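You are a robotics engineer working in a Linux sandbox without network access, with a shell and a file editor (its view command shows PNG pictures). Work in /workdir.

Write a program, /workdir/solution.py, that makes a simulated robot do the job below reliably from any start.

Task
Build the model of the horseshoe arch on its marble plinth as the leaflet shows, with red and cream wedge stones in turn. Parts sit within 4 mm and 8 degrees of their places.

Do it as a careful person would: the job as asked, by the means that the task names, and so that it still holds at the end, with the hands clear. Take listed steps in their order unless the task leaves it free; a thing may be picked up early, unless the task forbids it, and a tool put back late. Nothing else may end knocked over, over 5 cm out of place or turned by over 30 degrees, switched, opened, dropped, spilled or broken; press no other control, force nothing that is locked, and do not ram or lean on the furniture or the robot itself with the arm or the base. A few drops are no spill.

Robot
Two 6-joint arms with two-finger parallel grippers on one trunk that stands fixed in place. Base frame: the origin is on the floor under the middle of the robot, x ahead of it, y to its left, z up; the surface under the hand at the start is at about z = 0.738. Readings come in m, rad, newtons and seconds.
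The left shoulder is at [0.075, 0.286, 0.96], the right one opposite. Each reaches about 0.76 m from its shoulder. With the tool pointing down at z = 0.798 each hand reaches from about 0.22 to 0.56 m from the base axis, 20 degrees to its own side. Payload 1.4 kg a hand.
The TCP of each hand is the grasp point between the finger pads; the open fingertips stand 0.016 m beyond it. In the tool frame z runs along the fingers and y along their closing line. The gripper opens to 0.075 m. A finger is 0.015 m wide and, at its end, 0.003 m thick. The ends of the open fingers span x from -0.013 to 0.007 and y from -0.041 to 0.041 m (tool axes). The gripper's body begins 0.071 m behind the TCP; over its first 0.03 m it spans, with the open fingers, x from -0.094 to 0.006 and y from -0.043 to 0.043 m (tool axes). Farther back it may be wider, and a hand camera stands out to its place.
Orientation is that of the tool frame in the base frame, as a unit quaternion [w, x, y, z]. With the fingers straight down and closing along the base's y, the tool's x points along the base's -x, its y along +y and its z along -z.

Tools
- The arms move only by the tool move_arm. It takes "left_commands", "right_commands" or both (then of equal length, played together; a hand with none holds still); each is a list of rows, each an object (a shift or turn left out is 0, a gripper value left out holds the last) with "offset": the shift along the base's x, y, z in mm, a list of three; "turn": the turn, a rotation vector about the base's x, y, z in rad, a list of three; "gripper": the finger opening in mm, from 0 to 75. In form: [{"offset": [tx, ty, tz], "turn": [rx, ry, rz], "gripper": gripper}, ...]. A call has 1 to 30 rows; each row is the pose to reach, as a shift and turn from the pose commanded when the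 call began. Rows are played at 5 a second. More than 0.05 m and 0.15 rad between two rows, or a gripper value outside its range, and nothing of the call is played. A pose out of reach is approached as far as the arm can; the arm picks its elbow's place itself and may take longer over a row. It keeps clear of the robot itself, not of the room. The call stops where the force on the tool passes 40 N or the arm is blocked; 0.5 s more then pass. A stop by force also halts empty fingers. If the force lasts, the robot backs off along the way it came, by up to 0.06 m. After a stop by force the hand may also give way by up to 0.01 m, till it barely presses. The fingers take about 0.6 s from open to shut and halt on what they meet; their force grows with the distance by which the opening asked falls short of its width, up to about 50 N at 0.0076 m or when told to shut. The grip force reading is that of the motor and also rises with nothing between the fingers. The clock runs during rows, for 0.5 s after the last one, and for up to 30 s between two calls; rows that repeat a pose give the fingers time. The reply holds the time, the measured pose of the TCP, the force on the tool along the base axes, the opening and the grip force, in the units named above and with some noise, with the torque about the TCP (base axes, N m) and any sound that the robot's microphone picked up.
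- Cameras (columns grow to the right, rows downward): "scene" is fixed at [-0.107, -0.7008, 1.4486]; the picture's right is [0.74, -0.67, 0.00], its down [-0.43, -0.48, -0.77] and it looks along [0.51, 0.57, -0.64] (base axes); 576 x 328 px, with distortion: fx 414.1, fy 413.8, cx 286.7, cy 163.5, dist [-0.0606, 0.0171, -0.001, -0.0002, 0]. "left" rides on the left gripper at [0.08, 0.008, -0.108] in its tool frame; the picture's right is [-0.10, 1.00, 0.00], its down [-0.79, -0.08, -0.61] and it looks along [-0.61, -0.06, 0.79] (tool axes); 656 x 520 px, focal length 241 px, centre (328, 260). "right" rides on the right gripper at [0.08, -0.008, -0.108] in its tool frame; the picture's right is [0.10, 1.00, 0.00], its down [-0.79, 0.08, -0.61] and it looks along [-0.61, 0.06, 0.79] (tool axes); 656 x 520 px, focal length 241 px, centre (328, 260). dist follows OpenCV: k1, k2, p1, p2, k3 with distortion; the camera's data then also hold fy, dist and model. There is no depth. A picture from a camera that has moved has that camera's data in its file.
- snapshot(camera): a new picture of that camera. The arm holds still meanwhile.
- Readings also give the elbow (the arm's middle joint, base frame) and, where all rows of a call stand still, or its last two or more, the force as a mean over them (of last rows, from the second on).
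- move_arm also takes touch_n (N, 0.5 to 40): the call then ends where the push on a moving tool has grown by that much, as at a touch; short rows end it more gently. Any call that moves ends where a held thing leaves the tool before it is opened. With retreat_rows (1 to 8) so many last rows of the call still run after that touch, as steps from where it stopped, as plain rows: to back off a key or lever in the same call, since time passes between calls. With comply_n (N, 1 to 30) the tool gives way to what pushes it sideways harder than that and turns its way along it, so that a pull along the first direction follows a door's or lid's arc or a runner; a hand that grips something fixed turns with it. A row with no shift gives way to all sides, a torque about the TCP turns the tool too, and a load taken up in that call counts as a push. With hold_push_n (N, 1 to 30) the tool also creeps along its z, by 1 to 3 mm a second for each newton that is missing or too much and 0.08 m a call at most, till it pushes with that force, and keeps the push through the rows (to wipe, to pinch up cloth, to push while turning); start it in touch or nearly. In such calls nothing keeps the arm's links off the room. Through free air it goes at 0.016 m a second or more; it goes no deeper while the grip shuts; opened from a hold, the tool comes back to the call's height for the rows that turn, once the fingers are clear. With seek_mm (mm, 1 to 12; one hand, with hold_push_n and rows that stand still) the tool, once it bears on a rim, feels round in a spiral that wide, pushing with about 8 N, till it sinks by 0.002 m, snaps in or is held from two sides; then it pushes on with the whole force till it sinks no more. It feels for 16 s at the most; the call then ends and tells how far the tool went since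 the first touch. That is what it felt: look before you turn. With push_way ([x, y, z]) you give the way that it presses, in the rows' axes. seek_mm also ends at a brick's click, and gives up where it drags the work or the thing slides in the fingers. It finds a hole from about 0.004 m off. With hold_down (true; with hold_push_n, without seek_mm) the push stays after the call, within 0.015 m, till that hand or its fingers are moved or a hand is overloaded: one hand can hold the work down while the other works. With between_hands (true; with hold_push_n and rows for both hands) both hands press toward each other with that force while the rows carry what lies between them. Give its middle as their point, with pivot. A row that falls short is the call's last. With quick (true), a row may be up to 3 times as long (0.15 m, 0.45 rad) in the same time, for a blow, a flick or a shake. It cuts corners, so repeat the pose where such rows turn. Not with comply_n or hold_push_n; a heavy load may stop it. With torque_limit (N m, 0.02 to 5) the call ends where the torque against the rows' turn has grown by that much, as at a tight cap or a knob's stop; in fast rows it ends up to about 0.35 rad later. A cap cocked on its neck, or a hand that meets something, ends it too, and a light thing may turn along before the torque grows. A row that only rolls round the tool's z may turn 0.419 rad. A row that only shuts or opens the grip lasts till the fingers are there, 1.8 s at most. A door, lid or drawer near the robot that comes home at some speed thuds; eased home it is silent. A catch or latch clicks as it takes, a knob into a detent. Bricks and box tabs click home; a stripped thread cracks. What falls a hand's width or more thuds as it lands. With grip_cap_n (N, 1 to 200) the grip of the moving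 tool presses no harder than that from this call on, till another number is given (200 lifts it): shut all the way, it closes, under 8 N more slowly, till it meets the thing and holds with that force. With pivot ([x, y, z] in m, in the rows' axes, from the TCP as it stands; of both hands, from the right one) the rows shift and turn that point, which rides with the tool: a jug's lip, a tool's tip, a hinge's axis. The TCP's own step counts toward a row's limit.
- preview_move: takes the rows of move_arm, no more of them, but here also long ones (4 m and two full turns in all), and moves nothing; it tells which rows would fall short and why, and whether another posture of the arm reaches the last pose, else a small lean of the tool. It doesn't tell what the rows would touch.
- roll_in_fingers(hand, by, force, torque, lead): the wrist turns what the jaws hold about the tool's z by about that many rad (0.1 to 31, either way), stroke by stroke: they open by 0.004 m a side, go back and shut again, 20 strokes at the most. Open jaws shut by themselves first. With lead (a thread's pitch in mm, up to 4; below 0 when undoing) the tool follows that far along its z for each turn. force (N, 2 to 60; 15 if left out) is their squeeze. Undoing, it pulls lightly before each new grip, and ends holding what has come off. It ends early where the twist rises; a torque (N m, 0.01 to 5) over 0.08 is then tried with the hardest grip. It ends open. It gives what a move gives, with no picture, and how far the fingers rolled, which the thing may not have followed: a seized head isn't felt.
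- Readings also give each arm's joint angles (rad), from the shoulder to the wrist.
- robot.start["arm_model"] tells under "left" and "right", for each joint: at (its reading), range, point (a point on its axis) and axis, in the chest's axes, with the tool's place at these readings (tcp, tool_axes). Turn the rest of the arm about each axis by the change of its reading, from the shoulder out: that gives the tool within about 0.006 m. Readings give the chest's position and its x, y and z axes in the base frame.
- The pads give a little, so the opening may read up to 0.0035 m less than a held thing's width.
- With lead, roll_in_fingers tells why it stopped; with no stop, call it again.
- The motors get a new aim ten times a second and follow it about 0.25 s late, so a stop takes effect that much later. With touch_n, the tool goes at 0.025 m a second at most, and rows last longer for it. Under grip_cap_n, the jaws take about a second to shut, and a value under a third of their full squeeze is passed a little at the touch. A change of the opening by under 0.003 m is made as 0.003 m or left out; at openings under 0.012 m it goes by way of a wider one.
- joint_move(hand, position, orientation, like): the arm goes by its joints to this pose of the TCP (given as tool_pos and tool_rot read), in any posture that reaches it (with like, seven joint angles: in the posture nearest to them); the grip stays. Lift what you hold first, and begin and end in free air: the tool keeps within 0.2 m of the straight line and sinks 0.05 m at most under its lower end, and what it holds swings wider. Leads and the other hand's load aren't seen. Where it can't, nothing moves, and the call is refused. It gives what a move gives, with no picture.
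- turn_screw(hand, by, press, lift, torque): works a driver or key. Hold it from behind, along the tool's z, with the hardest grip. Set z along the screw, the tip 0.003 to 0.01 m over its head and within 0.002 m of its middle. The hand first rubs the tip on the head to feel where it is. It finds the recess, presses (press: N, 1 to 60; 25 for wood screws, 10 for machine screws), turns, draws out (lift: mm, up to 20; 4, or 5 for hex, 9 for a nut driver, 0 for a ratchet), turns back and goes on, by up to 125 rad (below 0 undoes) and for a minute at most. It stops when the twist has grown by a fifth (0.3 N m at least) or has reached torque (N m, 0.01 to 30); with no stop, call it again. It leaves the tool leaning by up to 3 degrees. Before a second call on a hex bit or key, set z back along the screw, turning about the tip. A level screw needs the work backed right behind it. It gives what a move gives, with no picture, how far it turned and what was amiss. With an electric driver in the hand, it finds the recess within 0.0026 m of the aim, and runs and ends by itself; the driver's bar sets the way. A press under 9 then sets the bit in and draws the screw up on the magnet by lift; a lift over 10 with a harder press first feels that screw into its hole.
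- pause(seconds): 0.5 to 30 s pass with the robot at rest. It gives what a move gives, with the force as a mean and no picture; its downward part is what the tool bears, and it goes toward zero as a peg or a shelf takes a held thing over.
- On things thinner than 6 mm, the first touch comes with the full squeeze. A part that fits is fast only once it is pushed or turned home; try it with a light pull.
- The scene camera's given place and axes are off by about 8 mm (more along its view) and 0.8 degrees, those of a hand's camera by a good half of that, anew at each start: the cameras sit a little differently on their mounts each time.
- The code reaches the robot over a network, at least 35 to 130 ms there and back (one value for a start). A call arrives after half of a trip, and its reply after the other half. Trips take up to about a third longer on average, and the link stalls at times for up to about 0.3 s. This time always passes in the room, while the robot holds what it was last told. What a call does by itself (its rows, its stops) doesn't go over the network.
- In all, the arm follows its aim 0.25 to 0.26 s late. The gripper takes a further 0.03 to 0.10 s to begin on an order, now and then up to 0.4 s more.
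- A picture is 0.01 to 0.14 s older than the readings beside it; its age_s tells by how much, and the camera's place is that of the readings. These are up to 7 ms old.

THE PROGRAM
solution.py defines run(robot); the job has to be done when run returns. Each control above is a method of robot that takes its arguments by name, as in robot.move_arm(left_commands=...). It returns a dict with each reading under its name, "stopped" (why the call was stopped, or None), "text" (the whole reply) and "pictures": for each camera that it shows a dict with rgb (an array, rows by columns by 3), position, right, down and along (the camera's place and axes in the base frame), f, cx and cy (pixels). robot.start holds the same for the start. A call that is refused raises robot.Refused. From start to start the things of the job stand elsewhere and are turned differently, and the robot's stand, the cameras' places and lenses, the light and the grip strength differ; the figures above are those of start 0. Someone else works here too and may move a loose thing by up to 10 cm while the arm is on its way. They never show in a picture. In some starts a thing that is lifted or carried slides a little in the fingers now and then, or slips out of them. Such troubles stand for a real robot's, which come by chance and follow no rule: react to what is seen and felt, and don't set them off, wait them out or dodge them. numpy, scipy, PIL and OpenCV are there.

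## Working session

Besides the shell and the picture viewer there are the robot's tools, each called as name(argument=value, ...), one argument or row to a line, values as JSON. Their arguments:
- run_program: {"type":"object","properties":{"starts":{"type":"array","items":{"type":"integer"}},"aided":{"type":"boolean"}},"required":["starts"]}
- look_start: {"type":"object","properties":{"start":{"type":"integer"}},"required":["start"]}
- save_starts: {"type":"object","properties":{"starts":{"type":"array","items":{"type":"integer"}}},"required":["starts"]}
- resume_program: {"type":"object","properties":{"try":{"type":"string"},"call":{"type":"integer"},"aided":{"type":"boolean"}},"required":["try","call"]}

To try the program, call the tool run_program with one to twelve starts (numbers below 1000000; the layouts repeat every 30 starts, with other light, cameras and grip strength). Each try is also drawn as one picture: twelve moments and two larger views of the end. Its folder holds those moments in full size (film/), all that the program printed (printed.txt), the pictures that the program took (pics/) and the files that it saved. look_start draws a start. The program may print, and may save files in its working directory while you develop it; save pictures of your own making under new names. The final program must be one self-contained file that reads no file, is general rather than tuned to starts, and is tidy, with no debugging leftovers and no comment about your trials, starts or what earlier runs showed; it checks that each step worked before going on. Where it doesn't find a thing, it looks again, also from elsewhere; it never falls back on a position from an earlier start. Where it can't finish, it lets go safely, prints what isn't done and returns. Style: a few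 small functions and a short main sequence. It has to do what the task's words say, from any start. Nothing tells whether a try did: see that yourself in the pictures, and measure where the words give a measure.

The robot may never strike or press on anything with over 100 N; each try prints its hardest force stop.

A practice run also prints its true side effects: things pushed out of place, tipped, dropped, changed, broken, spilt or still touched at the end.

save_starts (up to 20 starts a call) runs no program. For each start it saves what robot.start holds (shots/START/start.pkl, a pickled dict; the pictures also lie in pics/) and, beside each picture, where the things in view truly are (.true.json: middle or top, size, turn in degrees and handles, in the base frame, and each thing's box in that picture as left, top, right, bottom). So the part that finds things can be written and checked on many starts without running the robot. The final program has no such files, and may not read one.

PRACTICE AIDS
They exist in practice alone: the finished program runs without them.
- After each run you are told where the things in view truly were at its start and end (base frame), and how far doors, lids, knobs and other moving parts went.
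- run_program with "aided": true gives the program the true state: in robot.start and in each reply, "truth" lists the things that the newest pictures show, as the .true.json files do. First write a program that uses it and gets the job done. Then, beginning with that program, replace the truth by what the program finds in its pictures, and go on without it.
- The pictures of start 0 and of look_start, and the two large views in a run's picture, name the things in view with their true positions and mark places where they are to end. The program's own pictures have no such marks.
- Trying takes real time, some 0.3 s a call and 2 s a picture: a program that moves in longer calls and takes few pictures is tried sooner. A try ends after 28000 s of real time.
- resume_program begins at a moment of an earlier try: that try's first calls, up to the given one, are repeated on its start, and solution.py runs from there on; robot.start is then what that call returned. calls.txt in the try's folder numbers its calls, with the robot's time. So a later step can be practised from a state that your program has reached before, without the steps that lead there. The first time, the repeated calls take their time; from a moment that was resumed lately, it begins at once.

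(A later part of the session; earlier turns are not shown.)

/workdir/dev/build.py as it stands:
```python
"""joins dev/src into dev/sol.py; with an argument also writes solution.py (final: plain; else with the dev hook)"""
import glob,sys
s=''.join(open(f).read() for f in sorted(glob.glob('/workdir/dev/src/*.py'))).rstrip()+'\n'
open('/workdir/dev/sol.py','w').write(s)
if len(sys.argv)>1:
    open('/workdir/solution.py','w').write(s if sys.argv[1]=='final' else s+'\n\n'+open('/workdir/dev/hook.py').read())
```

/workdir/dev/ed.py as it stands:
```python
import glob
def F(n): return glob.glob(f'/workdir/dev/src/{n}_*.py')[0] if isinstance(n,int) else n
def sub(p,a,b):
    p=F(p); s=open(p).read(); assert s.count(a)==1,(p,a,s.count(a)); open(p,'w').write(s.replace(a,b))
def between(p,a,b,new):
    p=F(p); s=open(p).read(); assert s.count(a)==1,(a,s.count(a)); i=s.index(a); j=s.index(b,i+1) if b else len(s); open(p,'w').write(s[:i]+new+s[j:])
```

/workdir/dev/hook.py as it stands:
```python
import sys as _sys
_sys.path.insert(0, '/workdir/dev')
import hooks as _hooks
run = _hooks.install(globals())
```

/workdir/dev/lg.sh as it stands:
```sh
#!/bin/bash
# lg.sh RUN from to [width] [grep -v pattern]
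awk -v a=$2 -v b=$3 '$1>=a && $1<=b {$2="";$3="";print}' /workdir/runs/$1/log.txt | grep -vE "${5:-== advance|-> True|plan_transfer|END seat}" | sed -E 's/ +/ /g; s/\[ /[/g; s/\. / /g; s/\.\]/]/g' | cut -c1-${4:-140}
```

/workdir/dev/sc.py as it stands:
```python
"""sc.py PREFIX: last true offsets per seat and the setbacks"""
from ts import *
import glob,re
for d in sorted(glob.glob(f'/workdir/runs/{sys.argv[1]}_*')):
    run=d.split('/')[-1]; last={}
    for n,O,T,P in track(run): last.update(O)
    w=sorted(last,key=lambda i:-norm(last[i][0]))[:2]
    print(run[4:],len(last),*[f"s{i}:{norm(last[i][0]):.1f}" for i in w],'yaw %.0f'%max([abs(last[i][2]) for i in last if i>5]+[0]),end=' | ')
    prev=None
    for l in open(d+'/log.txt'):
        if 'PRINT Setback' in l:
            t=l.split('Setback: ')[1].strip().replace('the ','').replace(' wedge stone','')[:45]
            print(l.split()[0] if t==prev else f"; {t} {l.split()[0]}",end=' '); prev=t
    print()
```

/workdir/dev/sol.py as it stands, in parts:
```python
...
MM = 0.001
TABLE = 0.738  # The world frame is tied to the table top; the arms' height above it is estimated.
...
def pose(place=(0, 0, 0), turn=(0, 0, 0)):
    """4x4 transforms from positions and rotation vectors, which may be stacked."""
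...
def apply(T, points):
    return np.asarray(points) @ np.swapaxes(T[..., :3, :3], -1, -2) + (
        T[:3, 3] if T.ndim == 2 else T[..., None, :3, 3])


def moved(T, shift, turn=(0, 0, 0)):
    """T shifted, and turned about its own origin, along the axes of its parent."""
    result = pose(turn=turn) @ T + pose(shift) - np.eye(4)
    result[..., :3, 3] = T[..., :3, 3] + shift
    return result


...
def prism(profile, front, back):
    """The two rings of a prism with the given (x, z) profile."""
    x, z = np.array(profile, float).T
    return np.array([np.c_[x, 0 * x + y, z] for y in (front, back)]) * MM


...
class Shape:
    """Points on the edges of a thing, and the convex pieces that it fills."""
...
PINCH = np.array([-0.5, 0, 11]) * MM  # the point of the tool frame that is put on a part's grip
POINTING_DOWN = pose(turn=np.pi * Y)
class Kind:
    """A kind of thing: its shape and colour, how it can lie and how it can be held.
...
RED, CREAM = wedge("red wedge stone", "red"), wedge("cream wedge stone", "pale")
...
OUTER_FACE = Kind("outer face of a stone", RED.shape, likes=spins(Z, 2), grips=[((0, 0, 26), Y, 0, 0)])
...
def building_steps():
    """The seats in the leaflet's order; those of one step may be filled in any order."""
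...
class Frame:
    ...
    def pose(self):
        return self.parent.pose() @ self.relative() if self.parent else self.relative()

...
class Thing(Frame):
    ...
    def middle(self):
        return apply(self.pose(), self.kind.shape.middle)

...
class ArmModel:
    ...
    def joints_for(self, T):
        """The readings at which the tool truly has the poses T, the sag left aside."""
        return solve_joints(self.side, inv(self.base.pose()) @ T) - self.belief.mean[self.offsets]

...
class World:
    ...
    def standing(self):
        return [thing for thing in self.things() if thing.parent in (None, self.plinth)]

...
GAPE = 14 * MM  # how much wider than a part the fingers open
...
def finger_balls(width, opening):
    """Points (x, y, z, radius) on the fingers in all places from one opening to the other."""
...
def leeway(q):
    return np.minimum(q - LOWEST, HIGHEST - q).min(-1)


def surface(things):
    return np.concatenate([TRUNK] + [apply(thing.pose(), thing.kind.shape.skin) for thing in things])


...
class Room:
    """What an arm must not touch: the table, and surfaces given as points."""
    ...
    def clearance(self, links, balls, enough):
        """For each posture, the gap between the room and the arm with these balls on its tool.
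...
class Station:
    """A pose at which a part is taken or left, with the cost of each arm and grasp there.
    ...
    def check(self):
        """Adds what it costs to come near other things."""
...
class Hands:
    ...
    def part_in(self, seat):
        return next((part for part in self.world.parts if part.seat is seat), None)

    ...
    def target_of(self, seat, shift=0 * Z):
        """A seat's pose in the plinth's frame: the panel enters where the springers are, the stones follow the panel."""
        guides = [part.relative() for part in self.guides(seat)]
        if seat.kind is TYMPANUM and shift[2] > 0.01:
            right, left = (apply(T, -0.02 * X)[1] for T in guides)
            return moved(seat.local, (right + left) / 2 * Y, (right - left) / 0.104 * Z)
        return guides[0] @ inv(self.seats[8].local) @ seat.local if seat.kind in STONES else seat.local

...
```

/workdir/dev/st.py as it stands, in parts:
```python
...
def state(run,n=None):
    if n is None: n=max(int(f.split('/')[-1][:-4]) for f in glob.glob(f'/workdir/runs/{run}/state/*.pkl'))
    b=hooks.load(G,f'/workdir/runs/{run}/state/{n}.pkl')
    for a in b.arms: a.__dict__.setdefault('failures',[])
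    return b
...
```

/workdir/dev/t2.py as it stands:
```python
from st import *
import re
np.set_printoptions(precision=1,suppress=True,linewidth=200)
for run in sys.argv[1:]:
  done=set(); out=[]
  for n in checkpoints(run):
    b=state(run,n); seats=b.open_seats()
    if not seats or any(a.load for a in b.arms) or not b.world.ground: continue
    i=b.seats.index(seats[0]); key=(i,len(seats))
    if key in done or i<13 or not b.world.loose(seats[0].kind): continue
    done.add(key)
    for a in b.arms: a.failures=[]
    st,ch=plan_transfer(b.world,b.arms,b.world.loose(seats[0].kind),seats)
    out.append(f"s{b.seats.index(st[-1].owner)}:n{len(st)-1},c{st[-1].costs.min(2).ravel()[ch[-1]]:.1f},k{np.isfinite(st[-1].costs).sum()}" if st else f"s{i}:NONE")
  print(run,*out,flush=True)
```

```bash
cd /workdir/dev; export OMP_NUM_THREADS=1; cat > t3.py <<'E'
from st import *
np.set_printoptions(precision=1,suppress=True,linewidth=200)
seats=[s for st in building_steps() for s in st]; ground=pose((1,0,TABLE))
room=Room(*[apply(ground@s.local,s.kind.shape.skin) for s in seats[:17]])
balls=finger_balls(.03,.03+GAPE)
leans=np.arange(-78,79,6)
print('lean   ',*[f'{l:4d}' for l in leans])
for p in [(0,4),(0,9),(0,13),(0,15),(5,11),(-5,11),(5,14),(-5,14),(8,14),(-8,14),(11,15),(-11,15)]:
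    g=np.array([pose(np.array([p[0],0,p[1]])*MM)@pose(turn=np.radians(l)*Y)@POINTING_DOWN@pose(-PINCH) for l in leans])
    T=moved(ground@seats[17].local@g,3*MM*Z)
    print(f'{str(p):8}',*[f'{x:4.1f}' for x in room.clearance(T[:,None],balls,.009)*1e3])
for run,n in (('021_start73',601),('021_start75',511),('019_start68',504),('019_start70',605)):
    b=state(run,n)
    for arm in b.arms:
      for like in RED.likes:
        T=b.world.plinth.pose()@seats[17].local@like@g
        fr=np.minimum(leeway(arm.joints_for(T)),leeway(arm.joints_for(moved(T,.022*Z))))
        if fr.max()>0: print(run[-2:],arm.hand[0],'   ',*[f'{x:4.0f}' if x>0 else '   .' for x in fr*100])
E
python t3.py
```

```text
lean     -78  -72  -66  -60  -54  -48  -42  -36  -30  -24  -18  -12   -6    0    6   12   18   24   30   36   42   48   54   60   66   72   78
(0, 4)    0.0  0.0  0.0  0.0  0.5  0.4  0.4  0.8  2.7  4.4  2.8  1.1  0.6  0.4  0.3  0.3  0.2  0.3  0.1  0.0  0.0  0.0  0.0  0.0  0.0  0.0  0.0
(0, 9)    0.0  0.0  0.3  0.2  0.4  0.6  1.5  3.4  5.0  6.2  4.9  3.5  2.2  1.3  0.7  0.4  0.4  0.3  0.5  0.0  0.0  0.0  0.0  0.0  0.0  0.0  0.0
(0, 13)   0.0  0.3  0.2  0.3  1.8  3.0  4.2  5.6  7.0  7.4  6.5  5.4  4.5  3.0  1.6  0.6  0.3  0.4  0.3  0.1  0.2  0.0  0.0  0.0  0.0  0.0  0.0
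(0, 15)   0.5  0.3  0.5  2.1  2.9  4.2  5.6  6.8  7.8  8.1  7.4  6.5  5.3  4.5  3.0  1.8  0.6  0.2  0.2  0.3  0.4  0.0  0.0  0.0  0.0  0.0  0.0
(5, 11)   0.0  0.0  0.5  1.0  2.4  3.5  3.2  3.2  2.9  2.1  1.8  1.0  0.7  0.9  0.3  0.5  0.4  0.5  0.3  0.4  0.3  0.0  0.0  0.0  0.0  0.0  0.0
(-5, 11)  0.0  0.1  0.6  0.6  0.5  0.7  0.6  1.0  1.7  2.5  3.6  4.4  4.3  4.0  3.5  1.7  0.8  0.6  0.4  0.3  0.0  0.0  0.0  0.0  0.0  0.0  0.0
(5, 14)   0.0  0.4  0.7  2.9  4.2  4.0  3.9  3.7  3.5  3.2  2.6  1.7  1.2  1.0  0.4  0.8  0.4  0.5  0.4  0.5  0.4  0.2  0.0  0.0  0.0  0.0  0.0
(-5, 14)  0.4  0.7  0.3  0.4  0.3  0.7  1.1  2.2  3.4  3.9  4.4  5.0  4.8  4.4  4.0  3.7  2.2  0.7  0.7  0.6  0.2  0.0  0.0  0.0  0.0  0.0  0.0
(8, 14)   0.0  0.1  2.0  1.7  1.3  1.1  1.3  1.1  0.7  0.2  0.9  0.3  0.3  0.6  0.4  0.3  0.6  0.5  0.1  0.2  0.3  0.2  0.0  0.0  0.0  0.0  0.0
(-8, 14)  0.4  0.7  0.5  0.5  0.4  0.3  0.5  0.3  0.6  1.0  1.8  2.1  2.0  1.5  1.0  1.1  1.2  0.6  0.5  0.3  0.4  0.0  0.0  0.0  0.0  0.0  0.0
(11, 15)  0.0  0.0  0.5  0.8  0.6  0.4  0.4  0.7  1.2  0.6  0.3  0.0  0.7  0.5  0.3  0.3  0.1  0.3  0.4  0.2  0.3  0.1  0.1  0.0  0.0  0.0  0.0
(-11, 15)  0.5  0.7  0.4  0.2  0.7  0.2  0.6  0.4  0.3  0.3  0.2  0.2  0.2  0.2  0.4  0.4  0.3  0.3  0.4  0.2  0.2  0.0  0.0  0.0  0.0  0.0  0.0
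73 l       27   36   44   10    .    .    .    .    .    .    .    .    .    .    .    .    .    .    .    .    .    .    .    .    .    .    .
73 l        .    .    .    .    .    .    .    .    .    .    .    .    .    .    .    .    .    .    .    .    .    1    .    .    .    .    .
73 r       39   47   56   65   67   53   40   26   11    .    .    .    .    .    .    .    .    .    .    .    .    .    .    .    .    .    .
75 l       17   28   39   45   38   31   24   16    8    .    .    .    .    .    .    .    .    .    .    .    .    .    .    .    .    .    .
75 l        .    .    .    .    .    .    .    .    .    .    .    .    .    .    .    .    8   17   25   28   30   31   32   31   30   25   13
75 r       48   54   61   69   69   46    2    .    .    .    .    .    .    .    .    .    .    .    .    .    .    .    .    .    .    .    .
68 l       18   18    .    .    .    .    .    .    .    .    .    .    .    .    .    .    .    .    .    .    .    .    .    .    .    .    .
68 l        .    .    .    .    .    .    .    .    .    .    .    .    .    .    .    .    .    .    .    .    .    .    7   24   20   12    .
68 r       44   50   58   66   75   62   46   29    5    .    .    .    .    .    .    .    .    .    .    .    .    .    .    .    .    .    .
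70 l       31   40   49   59   60   46   33   18    .    .    .    .    .    .    .    .    .    .    .    .    .    .    .    .    .    .    .
70 r       30   38   48   20    .    .    .    .    .    .    .    .    .    .    .    .    .    .    .    .    .    .    .    .    .    .    .
```

```bash
cd /workdir/dev; export OMP_NUM_THREADS=1; cat > e1.py <<'E'
from ed import *
between(20,'''    grips = [((0, 0, 4), Y, 30, 0)''','''    return Kind(name, Shape([prism(side''','''    grips = [((0, 0, 4), Y, 30, 0), ((0, 0, 9), Y, 30, 0.2), ((0, 0, 13), Y, 30, 0.8)]
    for s in (1, -1):
        grips += [((5 * s, 0, 11), Y, 30, 0.5), ((3.5 * s, 0, 14), Y, 30, 0.9), ((8 * s, 0, 14), Y, 30, 1),
                  ((3 * s, 0, 0), Z, 38.9, 2), ((3 * s, 0, 0), -Z, 38.9, 2)]
''')
E
python e1.py; python build.py; cat > t3.py <<'E'
from st import *
np.set_printoptions(precision=1,suppress=True,linewidth=200)
for run in sys.argv[1:]:
    b=state(run); out=[]
    for a in b.arms: a.failures=[]
    for i in (9,10,11,12):
        part=b.part_in(b.seats[i])
        if not part: continue
        home=b.world.plinth.pose()@b.target_of(part.seat); o=home[:3,2]*(1,1,0)
        s=Station(OUTER_FACE,home,b.arms,Room(surface(t for t in b.world.standing() if t is not part)),(.025*o,0*o)); k=np.isfinite(s.costs).sum(); s.check()
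        out.append(f"s{i}:{k}>{np.isfinite(s.costs).sum()},c{s.costs.min():.1f}")
    print(run,(b.world.plinth.middle()[:2]*1e3).round(),*out)
E
python t3.py 021_start7{3,5,8,9} 021_start8{2,3,4} 019_start{60,63,64,67,68,70,72}; sed -i 's/i<13/i<17/' t2.py; python t2.py 021_start7{3,5,8} 019_start{60,68,70}
```

```text
021_start73 [481. -72.] s9:31>19,c1.9 s10:27>16,c2.0 s11:30>23,c1.9 s12:24>16,c2.2
021_start75 [444.  73.] s9:21>5,c2.3 s10:36>17,c1.7 s11:20>10,c2.0 s12:33>23,c1.8
021_start78 [460. -10.] s9:28>13,c2.3 s10:30>17,c1.9 s11:25>15,c2.0 s12:25>18,c2.1
021_start79 [464.  54.] s9:30>17,c1.9 s10:33>20,c1.8 s11:28>20,c1.9 s12:32>24,c1.9
021_start82 [467.   2.] s9:35>19,c1.7 s10:32>18,c1.9 s11:31>22,c1.8 s12:30>22,c1.9
021_start83 [448.  52.] s9:29>13,c2.3 s10:38>19,c1.7 s11:27>17,c2.0 s12:35>26,c1.7
021_start84 [466. -58.] s9:35>20,c1.7 s10:29>16,c2.2 s11:31>22,c1.8 s12:27>19,c1.9
019_start60 [477. -29.] s9:33>20,c1.8 s10:31>19,c2.0 s11:31>24,c1.8 s12:28>20,c2.0
019_start63 [470. 123.] s9:20>11,c3.1 s10:30>19,c1.8 s11:18>9,c3.3 s12:29>23,c1.9
019_start64 [462.  52.] s9:29>15,c2.1 s10:33>18,c1.7 s11:27>18,c2.0 s12:29>22,c1.8
019_start67 [421.  23.] s9:22>5,c2.3 s10:37>18,c1.7 s11:21>10,c1.9 s12:33>22,c1.8
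019_start68 [493. -51.] s9:26>15,c2.2 s10:12>5,c3.9 s11:23>18,c1.9 s12:7>0,cinf
019_start70 [488.  48.] s9:25>15,c2.0 s10:32>18,c1.8 s11:23>16,c2.2 s12:30>23,c1.9
019_start72 [476.  35.] s9:31>18,c1.8 s10:34>19,c1.8 s11:28>21,c1.9 s12:32>23,c1.8
021_start73 s17:n2,c3.6,k17
021_start75 s17:n2,c5.6,k25
021_start78 s17:n2,c5.0,k17
019_start60 s17:n2,c5.1,k14
019_start68 s17:n2,c5.0,k10
019_start70 s17:n2,c5.0,k10
```

```bash
cd /workdir/dev; python build.py x; rm -f /workdir/STOP; df -h /workdir | tail -1
```

```text
/dev/vda        252G   15G   67G  19% /
```

run_program(
  starts=[85,86,87,88,89,61,62,74,77,80,81,69],
  aided=true,
)

```text
start 85: the program ran to its end; ended at 1126 s after 512 calls; force stops 0; side effects: none; picture: runs/023_start85/film.png
truly, at the start (base frame, m): marble plinth middle [0.488, 0.065, 0.814], turned -92.0 degrees; column foot middle [0.544, 0.559, 0.742], turned 123.0 degrees; column shaft middle [0.403, 0.186, 0.769], turned 7.0 degrees; column capital middle [0.368, 0.25, 0.746], turned -1.0 degrees; springer block middle [0.59, 0.224, 0.752], turned -152.0 degrees; column foot middle [0.549, -0.331, 0.742], turned 179.0 degrees; column shaft middle [0.348, -0.26, 0.769], turned -156.0 degrees; column capital middle [0.457, -0.201, 0.746], turned 86.0 degrees; springer block middle [0.584, -0.065, 0.752], turned -167.0 degrees; tympanum panel middle [0.535, 0.411, 0.778], turned 159.0 degrees; red wedge stone middle [0.436, 0.331, 0.747], turned -90.0 degrees; cream wedge stone middle [0.477, -0.121, 0.747], turned -69.0 degrees; red wedge stone middle [0.6, 0.297, 0.747], turned -85.0 degrees; cream wedge stone middle [0.389, -0.097, 0.747], turned -70.0 degrees; red wedge stone middle [0.393, 0.038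, 0.747], turned -82.0 degrees; cream wedge stone middle [0.459, 0.237, 0.747], turned -103.0 degrees
truly, at the end (base frame, m): marble plinth middle [0.488, 0.065, 0.814], turned -92.0 degrees; column foot middle [0.49, 0.138, 0.764], turned 74.0 degrees; column shaft middle [0.491, 0.137, 0.807], turned 15.0 degrees; column capital middle [0.49, 0.137, 0.854], turned -51.0 degrees; springer block middle [0.49, 0.133, 0.884], turned 87.0 degrees; column foot middle [0.485, -0.006, 0.764], turned 72.0 degrees; column shaft middle [0.485, -0.006, 0.807], turned -77.0 degrees; column capital middle [0.485, -0.006, 0.854], turned 101.0 degrees; springer block middle [0.485, -0.003, 0.884], turned -92.0 degrees; tympanum panel middle [0.487, 0.065, 0.919], turned 88.0 degrees; red wedge stone middle [0.49, 0.138, 0.915], turned -92.0 degrees; cream wedge stone middle [0.488, 0.09, 0.971], turned 88.0 degrees; red wedge stone middle [0.487, 0.064, 0.975], turned 88.0 degrees; cream wedge stone middle [0.484, 0.0, 0.939], turned -92.0 degrees; red wedge stone middle [0.489, 0.112, 0.958], turned 88.0 degrees; cream wedge stone middle [0.486, 0.039, 0.971], turned 88.0 degrees
0 setbacks; calls 512 pics 193 cpu 185 MB 224 real 1528; The arch is built.

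start 86: the program ran to its end; ended at 2833 s after 892 calls; force stops 0; side effects: none; picture: runs/023_start86/film.png
truly, at the start (base frame, m): marble plinth middle [0.46, 0.018, 0.826], turned -89.0 degrees; column foot middle [0.278, 0.117, 0.754], turned -109.0 degrees; column shaft middle [0.596, 0.4, 0.781], turned -144.0 degrees; column capital middle [0.429, 0.295, 0.758], turned 176.0 degrees; springer block middle [0.555, 0.179, 0.764], turned 167.0 degrees; column foot middle [0.573, -0.323, 0.754], turned 58.0 degrees; column shaft middle [0.343, -0.107, 0.781], turned -104.0 degrees; column capital middle [0.346, -0.274, 0.758], turned 86.0 degrees; springer block middle [0.437, -0.426, 0.764], turned -13.0 degrees; tympanum panel middle [0.634, 0.285, 0.791], turned 109.0 degrees; red wedge stone middle [0.276, 0.195, 0.759], turned -71.0 degrees; cream wedge stone middle [0.406, -0.161, 0.759], turned -86.0 degrees; red wedge stone middle [0.494, 0.288, 0.759], turned -88.0 degrees; cream wedge stone middle [0.421, -0.319, 0.759], turned -69.0 degrees; red wedge stone middle [0.287, -0.049, 0.759], turned -106.0 degrees; cream wedge stone middle [0.344, 0.234, 0.759], turned -72.0 degrees
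truly, at the end (base frame, m): marble plinth middle [0.46, 0.018, 0.826], turned -89.0 degrees; column foot middle [0.459, 0.091, 0.776], turned -68.0 degrees; column shaft middle [0.46, -0.054, 0.819], turned 155.0 degrees; column capital middle [0.46, 0.09, 0.866], turned 144.0 degrees; springer block middle [0.459, 0.086, 0.896], turned 91.0 degrees; column foot middle [0.461, -0.054, 0.776], turned 100.0 degrees; column shaft middle [0.46, 0.09, 0.819], turned -76.0 degrees; column capital middle [0.46, -0.054, 0.866], turned -176.0 degrees; springer block middle [0.461, -0.05, 0.896], turned -90.0 degrees; tympanum panel middle [0.461, 0.019, 0.931], turned 91.0 degrees; red wedge stone middle [0.461, 0.019, 0.988], turned 91.0 degrees; cream wedge stone middle [0.461, -0.007, 0.983], turned -89.0 degrees; red wedge stone middle [0.459, 0.092, 0.927], turned -89.0 degrees; cream wedge stone middle [0.46, 0.044, 0.983], turned -89.0 degrees; red wedge stone middle [0.461, -0.056, 0.927], turned -89.0 degrees; cream wedge stone middle [0.46, 0.083, 0.951], turned -89.0 degrees
3 setbacks; calls 892 pics 332 cpu 1710 MB 229 real 4598; The arch is built.

start 87: the program ran to its end; ended at 1050 s after 479 calls; force stops 0; side effects: none; picture: runs/023_start87/film.png
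truly, at the start (base frame, m): marble plinth middle [0.484, 0.027, 0.82], turned -93.0 degrees; column foot middle [0.582, -0.036, 0.748], turned -77.0 degrees; column shaft middle [0.534, 0.433, 0.775], turned 172.0 degrees; column capital middle [0.62, 0.453, 0.753], turned 0.0 degrees; springer block middle [0.447, 0.267, 0.758], turned -177.0 degrees; column foot middle [0.368, -0.296, 0.748], turned -136.0 degrees; column shaft middle [0.646, 0.06, 0.775], turned -174.0 degrees; column capital middle [0.603, -0.293, 0.753], turned -139.0 degrees; springer block middle [0.408, -0.396, 0.758], turned 99.0 degrees; tympanum panel middle [0.424, 0.418, 0.785], turned -121.0 degrees; red wedge stone middle [0.369, 0.23, 0.753], turned -86.0 degrees; cream wedge stone middle [0.437, -0.155, 0.753], turned -96.0 degrees; red wedge stone middle [0.652, 0.277, 0.753], turned -79.0 degrees; cream wedge stone middle [0.449, -0.245, 0.753], turned -99.0 degrees; red wedge stone middle [0.353, -0.043, 0.753], turned -82.0 degrees; cream wedge stone middle [0.523, 0.212, 0.753], turned -92.0 degrees
truly, at the end (base frame, m): marble plinth middle [0.484, 0.027, 0.82], turned -93.0 degrees; column foot middle [0.487, 0.098, 0.77], turned -64.0 degrees; column shaft middle [0.487, 0.099, 0.813], turned 128.0 degrees; column capital middle [0.487, 0.099, 0.86], turned -51.0 degrees; springer block middle [0.487, 0.095, 0.89], turned 87.0 degrees; column foot middle [0.48, -0.046, 0.77], turned -94.0 degrees; column shaft middle [0.48, -0.045, 0.813], turned -171.0 degrees; column capital middle [0.48, -0.045, 0.86], turned -118.0 degrees; springer block middle [0.48, -0.041, 0.89], turned -93.0 degrees; tympanum panel middle [0.483, 0.027, 0.925], turned 87.0 degrees;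 red wedge stone middle [0.487, 0.101, 0.921], turned -92.0 degrees; cream wedge stone middle [0.48, -0.037, 0.945], turned -93.0 degrees; red wedge stone middle [0.484, 0.027, 0.982], turned 88.0 degrees; cream wedge stone middle [0.484, 0.052, 0.977], turned 88.0 degrees; red wedge stone middle [0.479, -0.047, 0.921], turned -93.0 degrees; cream wedge stone middle [0.482, 0.001, 0.977], turned 87.0 degrees
1 setbacks; calls 479 pics 182 cpu 174 MB 200 real 1439; The arch is built.

start 88: the program ran to its end; ended at 1137 s after 514 calls; force stops 0; side effects: none; picture: runs/023_start88/film.png
truly, at the start (base frame, m): marble plinth middle [0.483, -0.019, 0.821], turned -97.0 degrees; column foot middle [0.736, 0.287, 0.749], turned 162.0 degrees; column shaft middle [0.63, 0.017, 0.776], turned 77.0 degrees; column capital middle [0.559, 0.182, 0.753], turned 122.0 degrees; springer block middle [0.362, 0.263, 0.759], turned -29.0 degrees; column foot middle [0.612, -0.047, 0.749], turned 66.0 degrees; column shaft middle [0.497, -0.265, 0.776], turned -17.0 degrees; column capital middle [0.761, -0.378, 0.753], turned -22.0 degrees; springer block middle [0.63, -0.281, 0.759], turned -93.0 degrees; tympanum panel middle [0.483, 0.375, 0.786], turned -104.0 degrees; red wedge stone middle [0.335, 0.193, 0.754], turned -94.0 degrees; cream wedge stone middle [0.421, -0.192, 0.754], turned -102.0 degrees; red wedge stone middle [0.551, 0.273, 0.754], turned -64.0 degrees; cream wedge stone middle [0.473, -0.345, 0.754], turned -67.0 degrees; red wedge stone middle [0.384, -0.04, 0.754], turned -80.0 degrees; cream wedge stone middle [0.341, 0.125, 0.754], turned -60.0 degrees
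truly, at the end (base frame, m): marble plinth middle [0.483, -0.019, 0.821], turned -97.0 degrees; column foot middle [0.491, 0.052, 0.771], turned 139.0 degrees; column shaft middle [0.491, 0.053, 0.814], turned 96.0 degrees; column capital middle [0.491, 0.052, 0.861], turned 92.0 degrees; springer block middle [0.491, 0.048, 0.891], turned 83.0 degrees; column foot middle [0.474, -0.091, 0.771], turned 43.0 degrees; column shaft middle [0.474, -0.09, 0.814], turned -1.0 degrees; column capital middle [0.474, -0.091, 0.861], turned 0.0 degrees; springer block middle [0.474, -0.087, 0.891], turned -97.0 degrees; tympanum panel middle [0.482, -0.02, 0.926], turned 83.0 degrees; red wedge stone middle [0.49, 0.054, 0.922], turned -97.0 degrees; cream wedge stone middle [0.475, -0.084, 0.946], turned -97.0 degrees; red wedge stone middle [0.477, -0.067, 0.966], turned 83.0 degrees; cream wedge stone middle [0.49, 0.044, 0.946], turned 83.0 degrees; red wedge stone middle [0.482, -0.02, 0.983], turned 83.0 degrees; cream wedge stone middle [0.479, -0.045, 0.978], turned 83.0 degrees
1 setbacks; calls 514 pics 192 cpu 198 MB 231 real 1521; The arch is built.

start 89: the program ran to its end; ended at 1139 s after 493 calls; force stops 0; side effects: none; picture: runs/023_start89/film.png
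truly, at the start (base frame, m): marble plinth middle [0.483, 0.071, 0.816], turned -85.0 degrees; column foot middle [0.627, 0.095, 0.744], turned 114.0 degrees; column shaft middle [0.301, 0.334, 0.771], turned 150.0 degrees; column capital middle [0.486, 0.439, 0.748], turned -114.0 degrees; springer block middle [0.558, 0.491, 0.754], turned 36.0 degrees; column foot middle [0.606, -0.004, 0.744], turned 72.0 degrees; column shaft middle [0.512, -0.201, 0.771], turned 81.0 degrees; column capital middle [0.401, -0.242, 0.748], turned -109.0 degrees; springer block middle [0.741, -0.235, 0.754], turned -57.0 degrees; tympanum panel middle [0.414, 0.341, 0.781], turned 10.0 degrees; red wedge stone middle [0.341, 0.258, 0.749], turned -75.0 degrees; cream wedge stone middle [0.417, -0.128, 0.749], turned -101.0 degrees; red wedge stone middle [0.509, 0.264, 0.749], turned -122.0 degrees; cream wedge stone middle [0.48, -0.289, 0.749], turned -89.0 degrees; red wedge stone middle [0.33, -0.003, 0.749], turned -92.0 degrees; cream wedge stone middle [0.334, 0.17, 0.749], turned -106.0 degrees
truly, at the end (base frame, m): marble plinth middle [0.483, 0.071, 0.816], turned -85.0 degrees; column foot middle [0.477, 0.143, 0.766], turned 115.0 degrees; column shaft middle [0.476, 0.143, 0.809], turned -174.0 degrees; column capital middle [0.477, 0.143, 0.856], turned -156.0 degrees; springer block middle [0.489, 0.003, 0.886], turned -85.0 degrees; column foot middle [0.488, 0.0, 0.766], turned 60.0 degrees; column shaft middle [0.488, -0.001, 0.809], turned 105.0 degrees; column capital middle [0.488, -0.001, 0.856], turned -119.0 degrees; springer block middle [0.477, 0.139, 0.886], turned 96.0 degrees; tympanum panel middle [0.484, 0.071, 0.921], turned -85.0 degrees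; red wedge stone middle [0.478, 0.144, 0.917], turned -85.0 degrees; cream wedge stone middle [0.485, 0.045, 0.973], turned 95.0 degrees; red wedge stone middle [0.484, 0.071, 0.978], turned 95.0 degrees; cream wedge stone middle [0.481, 0.096, 0.973], turned 95.0 degrees; red wedge stone middle [0.49, -0.003, 0.917], turned -85.0 degrees; cream wedge stone middle [0.478, 0.135, 0.941], turned -85.0 degrees
1 setbacks; calls 493 pics 186 cpu 236 MB 203 real 1586; The arch is built.

start 61: the program ran to its end; ended at 1103 s after 497 calls; force stops 0; side effects: none; picture: runs/023_start61/film.png
truly, at the start (base frame, m): marble plinth middle [0.447, -0.021, 0.812], turned -95.0 degrees; column foot middle [0.582, 0.044, 0.74], turned -99.0 degrees; column shaft middle [0.546, 0.324, 0.767], turned 74.0 degrees; column capital middle [0.48, 0.362, 0.744], turned -179.0 degrees; springer block middle [0.611, 0.193, 0.75], turned 98.0 degrees; column foot middle [0.51, -0.407, 0.74], turned 81.0 degrees; column shaft middle [0.37, -0.371, 0.767], turned -121.0 degrees; column capital middle [0.514, -0.343, 0.744], turned 96.0 degrees; springer block middle [0.372, -0.453, 0.75], turned -112.0 degrees; tympanum panel middle [0.325, 0.33, 0.776], turned 11.0 degrees; red wedge stone middle [0.313, 0.151, 0.745], turned -74.0 degrees; cream wedge stone middle [0.44, -0.251, 0.745], turned -57.0 degrees; red wedge stone middle [0.55, 0.225, 0.745], turned -90.0 degrees; cream wedge stone middle [0.311, -0.282, 0.745], turned -117.0 degrees; red wedge stone middle [0.341, -0.132, 0.745], turned -100.0 degrees; cream wedge stone middle [0.384, 0.208, 0.745], turned -118.0 degrees
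truly, at the end (base frame, m): marble plinth middle [0.447, -0.021, 0.812], turned -95.0 degrees; column shaft middle [0.454, 0.051, 0.805], turned 43.0 degrees; column capital middle [0.454, 0.051, 0.852], turned 174.0 degrees; springer block middle [0.453, 0.046, 0.882], turned 85.0 degrees; column foot middle [0.44, -0.093, 0.762], turned 117.0 degrees; column shaft middle [0.441, -0.093, 0.805], turned -90.0 degrees; column capital middle [0.44, -0.093, 0.852], turned 121.0 degrees; springer block middle [0.441, -0.089, 0.882], turned -95.0 degrees; tympanum panel middle [0.447, -0.022, 0.917], turned 85.0 degrees; red wedge stone middle [0.454, 0.051, 0.913], turned -96.0 degrees; cream wedge stone middle [0.449, 0.004, 0.969], turned 85.0 degrees; red wedge stone middle [0.443, -0.069, 0.956], turned 84.0 degrees; cream wedge stone middle [0.441, -0.086, 0.936], turned -96.0 degrees; red wedge stone middle [0.44, -0.095, 0.913], turned -96.0 degrees; cream wedge stone middle [0.445, -0.047, 0.969], turned 85.0 degrees; red wedge stone middle [0.447, -0.022, 0.973], turned 84.0 degrees
0 setbacks; calls 497 pics 190 cpu 169 MB 205 real 1465; The arch is built.

start 62: the program ran to its end; ended at 1507 s after 664 calls; force stops 0; side effects: none; picture: runs/023_start62/film.png
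truly, at the start (base frame, m): marble plinth middle [0.524, 0.047, 0.816], turned -125.0 degrees; column foot middle [0.528, 0.404, 0.744], turned 124.0 degrees; column shaft middle [0.435, 0.453, 0.771], turned -6.0 degrees; column capital middle [0.703, 0.401, 0.748], turned -175.0 degrees; springer block middle [0.488, 0.231, 0.754], turned -147.0 degrees; column foot middle [0.387, -0.338, 0.744], turned 179.0 degrees; column shaft middle [0.622, -0.165, 0.771], turned 109.0 degrees; column capital middle [0.636, -0.225, 0.748], turned 172.0 degrees; springer block middle [0.487, -0.139, 0.754], turned 59.0 degrees; tympanum panel middle [0.432, 0.538, 0.781], turned -159.0 degrees; red wedge stone middle [0.358, 0.217, 0.749], turned -110.0 degrees; cream wedge stone middle [0.396, -0.14, 0.749], turned -82.0 degrees; red wedge stone middle [0.629, 0.322, 0.749], turned -123.0 degrees; cream wedge stone middle [0.426, -0.248, 0.749], turned -110.0 degrees; red wedge stone middle [0.336, 0.019, 0.749], turned -74.0 degrees; cream wedge stone middle [0.455, 0.315, 0.749], turned -107.0 degrees
truly, at the end (base frame, m): marble plinth middle [0.508, 0.096, 0.816], turned -145.0 degrees; column foot middle [0.567, 0.137, 0.766], turned -50.0 degrees; column shaft middle [0.449, 0.054, 0.809], turned -63.0 degrees; column capital middle [0.567, 0.137, 0.856], turned 128.0 degrees; springer block middle [0.452, 0.057, 0.886], turned -145.0 degrees; column foot middle [0.449, 0.054, 0.766], turned 78.0 degrees; column shaft middle [0.566, 0.137, 0.809], turned 79.0 degrees; column capital middle [0.448, 0.054, 0.856], turned -139.0 degrees; springer block middle [0.563, 0.135, 0.886], turned 35.0 degrees; tympanum panel middle [0.507, 0.096, 0.921], turned -145.0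 degrees; red wedge stone middle [0.447, 0.054, 0.917], turned 35.0 degrees; cream wedge stone middle [0.592, 0.06, 0.749], turned 34.0 degrees; red wedge stone middle [0.629, 0.322, 0.749], turned -123.0 degrees; cream wedge stone middle [0.455, 0.059, 0.941], turned -145.0 degrees; red wedge stone middle [0.567, 0.138, 0.917], turned 35.0 degrees; cream wedge stone middle [0.559, 0.133, 0.941], turned -145.0 degrees
8 setbacks; calls 664 pics 238 cpu 250 MB 219 real 1968; Not in place: cream wedge stone, red wedge stone

start 74: the program ran to its end; ended at 565 s after 257 calls; force stops 0; side effects: none; picture: runs/023_start74/film.png
truly, at the start (base frame, m): marble plinth middle [0.499, -0.003, 0.824], turned -130.0 degrees; column foot middle [0.658, 0.335, 0.752], turned -80.0 degrees; column shaft middle [0.59, 0.241, 0.779], turned -42.0 degrees; column capital middle [0.658, 0.03, 0.756], turned -142.0 degrees; springer block middle [0.76, 0.379, 0.762], turned -39.0 degrees; column foot middle [0.564, -0.103, 0.752], turned 109.0 degrees; column shaft middle [0.427, 0.054, 0.779], turned 73.0 degrees; column capital middle [0.303, -0.263, 0.756], turned 77.0 degrees; springer block middle [0.389, -0.33, 0.762], turned 117.0 degrees; tympanum panel middle [0.75, 0.219, 0.788], turned -20.0 degrees; red wedge stone middle [0.485, 0.239, 0.757], turned -106.0 degrees; cream wedge stone middle [0.287, 0.007, 0.757], turned -124.0 degrees; red wedge stone middle [0.7, 0.116, 0.757], turned -127.0 degrees; cream wedge stone middle [0.341, -0.112, 0.757], turned -111.0 degrees; red wedge stone middle [0.391, 0.007, 0.757], turned -126.0 degrees; cream wedge stone middle [0.527, 0.161, 0.757], turned -132.0 degrees
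truly, at the end (base frame, m): marble plinth middle [0.47, 0.014, 0.824], turned -144.0 degrees; column foot middle [0.528, 0.057, 0.774], turned -89.0 degrees; column shaft middle [0.528, 0.057, 0.817], turned -57.0 degrees; column capital middle [0.528, 0.056, 0.864], turned -180.0 degrees; springer block middle [0.76, 0.379, 0.762], turned -39.0 degrees; column foot middle [0.412, -0.03, 0.774], turned -101.0 degrees; column shaft middle [0.412, -0.029, 0.817], turned 74.0 degrees; column capital middle [0.413, -0.029, 0.864], turned 28.0 degrees; springer block middle [0.416, -0.027, 0.894], turned -144.0 degrees; tympanum panel middle [0.75, 0.219, 0.788], turned -20.0 degrees; red wedge stone middle [0.485, 0.239, 0.757], turned -106.0 degrees; cream wedge stone middle [0.287, 0.007, 0.757], turned -124.0 degrees; red wedge stone middle [0.7, 0.116, 0.757], turned -127.0 degrees; cream wedge stone middle [0.341, -0.112, 0.757], turned -111.0 degrees; red wedge stone middle [0.425, -0.236, 0.757], turned -120.0 degrees; cream wedge stone middle [0.527, 0.161, 0.757], turned -132.0 degrees
1 setbacks; calls 257 pics 93 cpu 88 MB 203 real 715; Not in place: springer block, tympanum panel, red wedge stone, red wedge stone, cream wedge stone, cream wedge stone, red wedge stone, red wedge stone, cream wedge stone, cream wedge stone, red wedge stone

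start 77: the program ran to its end; ended at 1151 s after 518 calls; force stops 0; side effects: none; picture: runs/023_start77/film.png
truly, at the start (base frame, m): marble plinth middle [0.483, 0.025, 0.824], turned 83.0 degrees; column foot middle [0.579, 0.054, 0.752], turned 171.0 degrees; column shaft middle [0.645, 0.382, 0.779], turned -96.0 degrees; column capital middle [0.537, 0.29, 0.756], turned 6.0 degrees; springer block middle [0.626, 0.461, 0.762], turned -11.0 degrees; column foot middle [0.693, -0.285, 0.752], turned 124.0 degrees; column shaft middle [0.532, -0.15, 0.779], turned -5.0 degrees; column capital middle [0.339, -0.362, 0.756], turned -148.0 degrees; springer block middle [0.446, -0.425, 0.762], turned -23.0 degrees; tympanum panel middle [0.434, 0.475, 0.789], turned -165.0 degrees; red wedge stone middle [0.426, 0.286, 0.757], turned -85.0 degrees; cream wedge stone middle [0.47, -0.181, 0.757], turned -108.0 degrees; red wedge stone middle [0.553, 0.215, 0.757], turned -122.0 degrees; cream wedge stone middle [0.382, -0.279, 0.757], turned -103.0 degrees; red wedge stone middle [0.363, -0.011, 0.757], turned -64.0 degrees; cream wedge stone middle [0.423, 0.21, 0.757], turned -122.0 degrees
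truly, at the end (base frame, m): marble plinth middle [0.483, 0.025, 0.824], turned 83.0 degrees; column foot middle [0.492, 0.097, 0.774], turned 147.0 degrees; column shaft middle [0.492, 0.096, 0.817], turned -121.0 degrees; column capital middle [0.492, 0.096, 0.864], turned -15.0 degrees; springer block middle [0.474, -0.042, 0.894], turned -98.0 degrees; column foot middle [0.474, -0.047, 0.774], turned 164.0 degrees; column shaft middle [0.474, -0.046, 0.817], turned 0.0 degrees; column capital middle [0.474, -0.046, 0.864], turned -51.0 degrees; springer block middle [0.491, 0.092, 0.894], turned 83.0 degrees; tympanum panel middle [0.482, 0.026, 0.929], turned 83.0 degrees; red wedge stone middle [0.491, 0.099, 0.925], turned -97.0 degrees; cream wedge stone middle [0.48, 0.0, 0.981], turned 83.0 degrees; red wedge stone middle [0.488, 0.073, 0.968], turned -97.0 degrees; cream wedge stone middle [0.474, -0.038, 0.949], turned -97.0 degrees; red wedge stone middle [0.476, -0.021, 0.968], turned -97.0 degrees; cream wedge stone middle [0.489, 0.089, 0.949], turned -97.0 degrees
0 setbacks; calls 518 pics 200 cpu 218 MB 213 real 1609; The arch is built.

start 80: the program ran to its end; ended at 1197 s after 529 calls; force stops 0; side effects: none; picture: runs/023_start80/film.png
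truly, at the start (base frame, m): marble plinth middle [0.474, -0.055, 0.828], turned -94.0 degrees; column foot middle [0.288, -0.106, 0.756], turned -61.0 degrees; column shaft middle [0.491, 0.166, 0.783], turned 149.0 degrees; column capital middle [0.456, 0.353, 0.761], turned 163.0 degrees; springer block middle [0.445, 0.425, 0.766], turned -152.0 degrees; column foot middle [0.289, -0.418, 0.756], turned -165.0 degrees; column shaft middle [0.379, -0.167, 0.783], turned 2.0 degrees; column capital middle [0.433, -0.412, 0.761], turned 7.0 degrees; springer block middle [0.596, -0.456, 0.766], turned -18.0 degrees; tympanum panel middle [0.39, 0.212, 0.793], turned -2.0 degrees; red wedge stone middle [0.338, 0.106, 0.761], turned -99.0 degrees; cream wedge stone middle [0.393, -0.25, 0.761], turned -65.0 degrees; red wedge stone middle [0.591, 0.202, 0.761], turned -62.0 degrees; cream wedge stone middle [0.366, -0.334, 0.761], turned -116.0 degrees; red wedge stone middle [0.353, -0.087, 0.761], turned -82.0 degrees; cream wedge stone middle [0.395, 0.084, 0.761], turned -89.0 degrees
truly, at the end (base frame, m): marble plinth middle [0.474, -0.055, 0.828], turned -94.0 degrees; column foot middle [0.478, 0.017, 0.778], turned -47.0 degrees; column shaft middle [0.478, 0.018, 0.821], turned 161.0 degrees; column capital middle [0.478, 0.018, 0.868], turned 103.0 degrees; springer block middle [0.478, 0.013, 0.898], turned 86.0 degrees; column foot middle [0.469, -0.126, 0.778], turned -138.0 degrees; column shaft middle [0.469, -0.126, 0.821], turned 13.0 degrees; column capital middle [0.47, -0.127, 0.868], turned 51.0 degrees; springer block middle [0.469, -0.122, 0.898], turned -94.0 degrees; tympanum panel middle [0.473, -0.056, 0.933], turned -94.0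 degrees; red wedge stone middle [0.478, 0.018, 0.929], turned -93.0 degrees; cream wedge stone middle [0.477, 0.009, 0.953], turned 87.0 degrees; red wedge stone middle [0.474, -0.056, 0.99], turned -93.0 degrees; cream wedge stone middle [0.47, -0.12, 0.953], turned -94.0 degrees; red wedge stone middle [0.47, -0.103, 0.972], turned -94.0 degrees; cream wedge stone middle [0.471, -0.081, 0.985], turned 87.0 degrees
0 setbacks; calls 529 pics 199 cpu 184 MB 224 real 1645; The arch is built.

start 81: the program ran to its end; ended at 1274 s after 565 calls; force stops 0; side effects: none; picture: runs/023_start81/film.png
truly, at the start (base frame, m): marble plinth middle [0.496, -0.044, 0.815], turned -101.0 degrees; column foot middle [0.416, 0.283, 0.743], turned -69.0 degrees; column shaft middle [0.526, 0.35, 0.77], turned -64.0 degrees; column capital middle [0.429, 0.183, 0.747], turned -64.0 degrees; springer block middle [0.713, 0.264, 0.753], turned -145.0 degrees; column foot middle [0.37, -0.399, 0.743], turned -61.0 degrees; column shaft middle [0.591, -0.063, 0.77], turned -122.0 degrees; column capital middle [0.633, -0.336, 0.747], turned -171.0 degrees; springer block middle [0.474, -0.29, 0.753], turned 59.0 degrees; tympanum panel middle [0.533, 0.288, 0.779], turned 173.0 degrees; red wedge stone middle [0.34, 0.152, 0.748], turned -100.0 degrees; cream wedge stone middle [0.417, -0.24, 0.748], turned -104.0 degrees; red wedge stone middle [0.582, 0.222, 0.748], turned -89.0 degrees; cream wedge stone middle [0.456, -0.398, 0.748], turned -124.0 degrees; red wedge stone middle [0.34, -0.099, 0.748], turned -94.0 degrees; cream wedge stone middle [0.4, 0.105, 0.748], turned -126.0 degrees
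truly, at the end (base frame, m): marble plinth middle [0.496, -0.044, 0.815], turned -101.0 degrees; column foot middle [0.51, 0.027, 0.765], turned 56.0 degrees; column shaft middle [0.51, 0.027, 0.808], turned -74.0 degrees; column capital middle [0.51, 0.027, 0.855], turned -68.0 degrees; springer block middle [0.484, -0.111, 0.885], turned -101.0 degrees; column foot middle [0.483, -0.115, 0.765], turned -174.0 degrees; column shaft middle [0.482, -0.115, 0.808], turned -112.0 degrees; column capital middle [0.482, -0.115, 0.855], turned -154.0 degrees; springer block middle [0.509, 0.022, 0.885], turned 78.0 degrees; tympanum panel middle [0.496, -0.045, 0.92], turned 79.0 degrees; red wedge stone middle [0.51, 0.027, 0.916], turned -101.0 degrees; cream wedge stone middle [0.483, -0.108, 0.94], turned -102.0 degrees; red wedge stone middle [0.487, -0.092, 0.959], turned 78.0 degrees; cream wedge stone middle [0.5, -0.02, 0.972], turned 79.0 degrees; red wedge stone middle [0.482, -0.117, 0.916], turned -102.0 degrees; cream wedge stone middle [0.49, -0.07, 0.972], turned -101.0 degrees
0 setbacks; calls 565 pics 209 cpu 264 MB 217 real 1732; The arch is built.

start 69: the program ran to its end; ended at 1125 s after 492 calls; force stops 0; side effects: none; picture: runs/023_start69/film.png
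truly, at the start (base frame, m): marble plinth middle [0.461, 0.027, 0.817], turned -94.0 degrees; column foot middle [0.489, 0.412, 0.745], turned -171.0 degrees; column shaft middle [0.408, 0.278, 0.772], turned 12.0 degrees; column capital middle [0.479, 0.278, 0.749], turned -117.0 degrees; springer block middle [0.331, 0.131, 0.755], turned 172.0 degrees; column foot middle [0.333, -0.327, 0.745], turned -49.0 degrees; column shaft middle [0.465, -0.412, 0.772], turned 92.0 degrees; column capital middle [0.34, -0.246, 0.749], turned 106.0 degrees; springer block middle [0.444, -0.318, 0.755], turned 146.0 degrees; tympanum panel middle [0.244, 0.443, 0.781], turned -82.0 degrees; red wedge stone middle [0.251, 0.19, 0.75], turned -93.0 degrees; cream wedge stone middle [0.33, -0.025, 0.75], turned -56.0 degrees; red wedge stone middle [0.423, 0.35, 0.75], turned -102.0 degrees; cream wedge stone middle [0.38, -0.156, 0.75], turned -89.0 degrees; red wedge stone middle [0.262, 0.007, 0.75], turned -76.0 degrees; cream wedge stone middle [0.316, 0.228, 0.75], turned -58.0 degrees
truly, at the end (base frame, m): marble plinth middle [0.461, 0.027, 0.817], turned -94.0 degrees; column foot middle [0.465, 0.099, 0.767], turned 138.0 degrees; column shaft middle [0.466, 0.099, 0.81], turned -5.0 degrees; column capital middle [0.466, 0.099, 0.857], turned -149.0 degrees; springer block middle [0.465, 0.095, 0.887], turned 87.0 degrees; column foot middle [0.457, -0.045, 0.767], turned -157.0 degrees; column shaft middle [0.456, -0.045, 0.81], turned 137.0 degrees; column capital middle [0.457, -0.045, 0.857], turned 42.0 degrees; springer block middle [0.456, -0.041, 0.887], turned -94.0 degrees; tympanum panel middle [0.46, 0.027, 0.922], turned 86.0 degrees; red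 wedge stone middle [0.46, 0.027, 0.978], turned 87.0 degrees; cream wedge stone middle [0.462, 0.052, 0.974], turned 86.0 degrees; red wedge stone middle [0.466, 0.1, 0.918], turned -93.0 degrees; cream wedge stone middle [0.456, -0.037, 0.941], turned -94.0 degrees; red wedge stone middle [0.457, -0.021, 0.961], turned -94.0 degrees; cream wedge stone middle [0.464, 0.091, 0.941], turned -93.0 degrees
1 setbacks; calls 492 pics 185 cpu 185 MB 226 real 1482; The arch is built.
```

```bash
cd /workdir/dev; export OMP_NUM_THREADS=1; cp -r src ../tmp/src_v4; python sc.py 023; ./lg.sh 023_start74 215 260 170 '== advance|-> True|END seat|pic'
```

```text
start61 15 s9:1.6 s11:1.3 yaw 1 | 
start62 13 s12:1.6 s9:1.4 yaw 0 | ; arm fell short 205 ; model does not show where it was 210 ; arm fell short 223 ; model does not show where it was 228 ; column capital did not go in 309 343 ; springer block slipped out of fingers 398 ; cream slipped out of fingers 629 
start69 15 s12:1.6 s8:1.2 yaw 1 | ; red slipped out of fingers 367 
start74 7 s0:1.7 s6:1.5 yaw 0 | ; column capital slid in fingers 202 
start77 15 s10:1.9 s12:1.9 yaw 1 | 
start80 18 s8:1.6 s3:1.6 yaw 1 | 
start81 15 s15:1.6 s9:1.5 yaw 1 | 
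start85 16 s11:2.0 s17:1.5 yaw 1 | 
start86 16 s14:2.0 s8:1.6 yaw 1 | ; a pose was out of reach 20 ; cream slipped out of fingers 352 817 
start87 15 s9:1.7 s10:1.5 yaw 1 | ; tympanum panel seems to have moved 370 
start88 15 s10:2.1 s8:1.6 yaw 0 | ; springer block is not where it was 165 
start89 15 s9:1.6 s10:1.5 yaw 1 | ; column foot does not show where it was 33 
217 plan_transfer [left right] [capital[483 -172]] [seat5]
217 -> [[St(capital [483 -172 778]) St(capital [536 60 846])] [241]]
217 place St(capital [536 60 846]) 241 right tilt 48 grip [-1.3 0.7 13.5] w41 cost 3.5 q [44 45 75 17 116 29]
223 advance_to right [0 0 44] [0 0 1000] 0.0035
225 advance_to right [0 0 1] [0 0 1000] 0.004
232 inspect []
232 arch
232 plan_transfer [left right] [springer[765 385] springer[400 -329]] [seat6 seat7]
232 -> [[St(springer [398 -325 738]) St(springer [421 -26 870])] [367]]
240 plan_transfer [left right] [springer[398 -329]] [seat6 seat7]
240 -> [[St(springer [396 -325 775]) St(springer [421 -26 870])] [721]]
240 place St(springer [421 -26 870]) 721 right tilt 17 grip [1 0.1 20 ] w30 cost 3.2 q [38 31 82 49 90 3]
244 advance_to right [0 0 20] [0 0 1000] 0.0035
246 advance_to right [0 0 1] [0 0 1000] 0.0025
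255 inspect [springer[424 -24]] [right]
255 look_at [424 -24 888] [right] [329 217 1008]
257 arch s6[0.1,0.2,-0.1]0m78
257 plan_transfer [left right] [springer[765 385]] [seat7]
257 -> [[] []]
257 make_room springer[765 385]
257 blockers [left right] springer[765 385]
257 -> []
257 -> False
257 PRINT Not in place: springer block, tympanum panel, red wedge stone, red wedge stone, cream wedge stone, cream wedge stone, red wedge stone, red wedge stone, cream we
```

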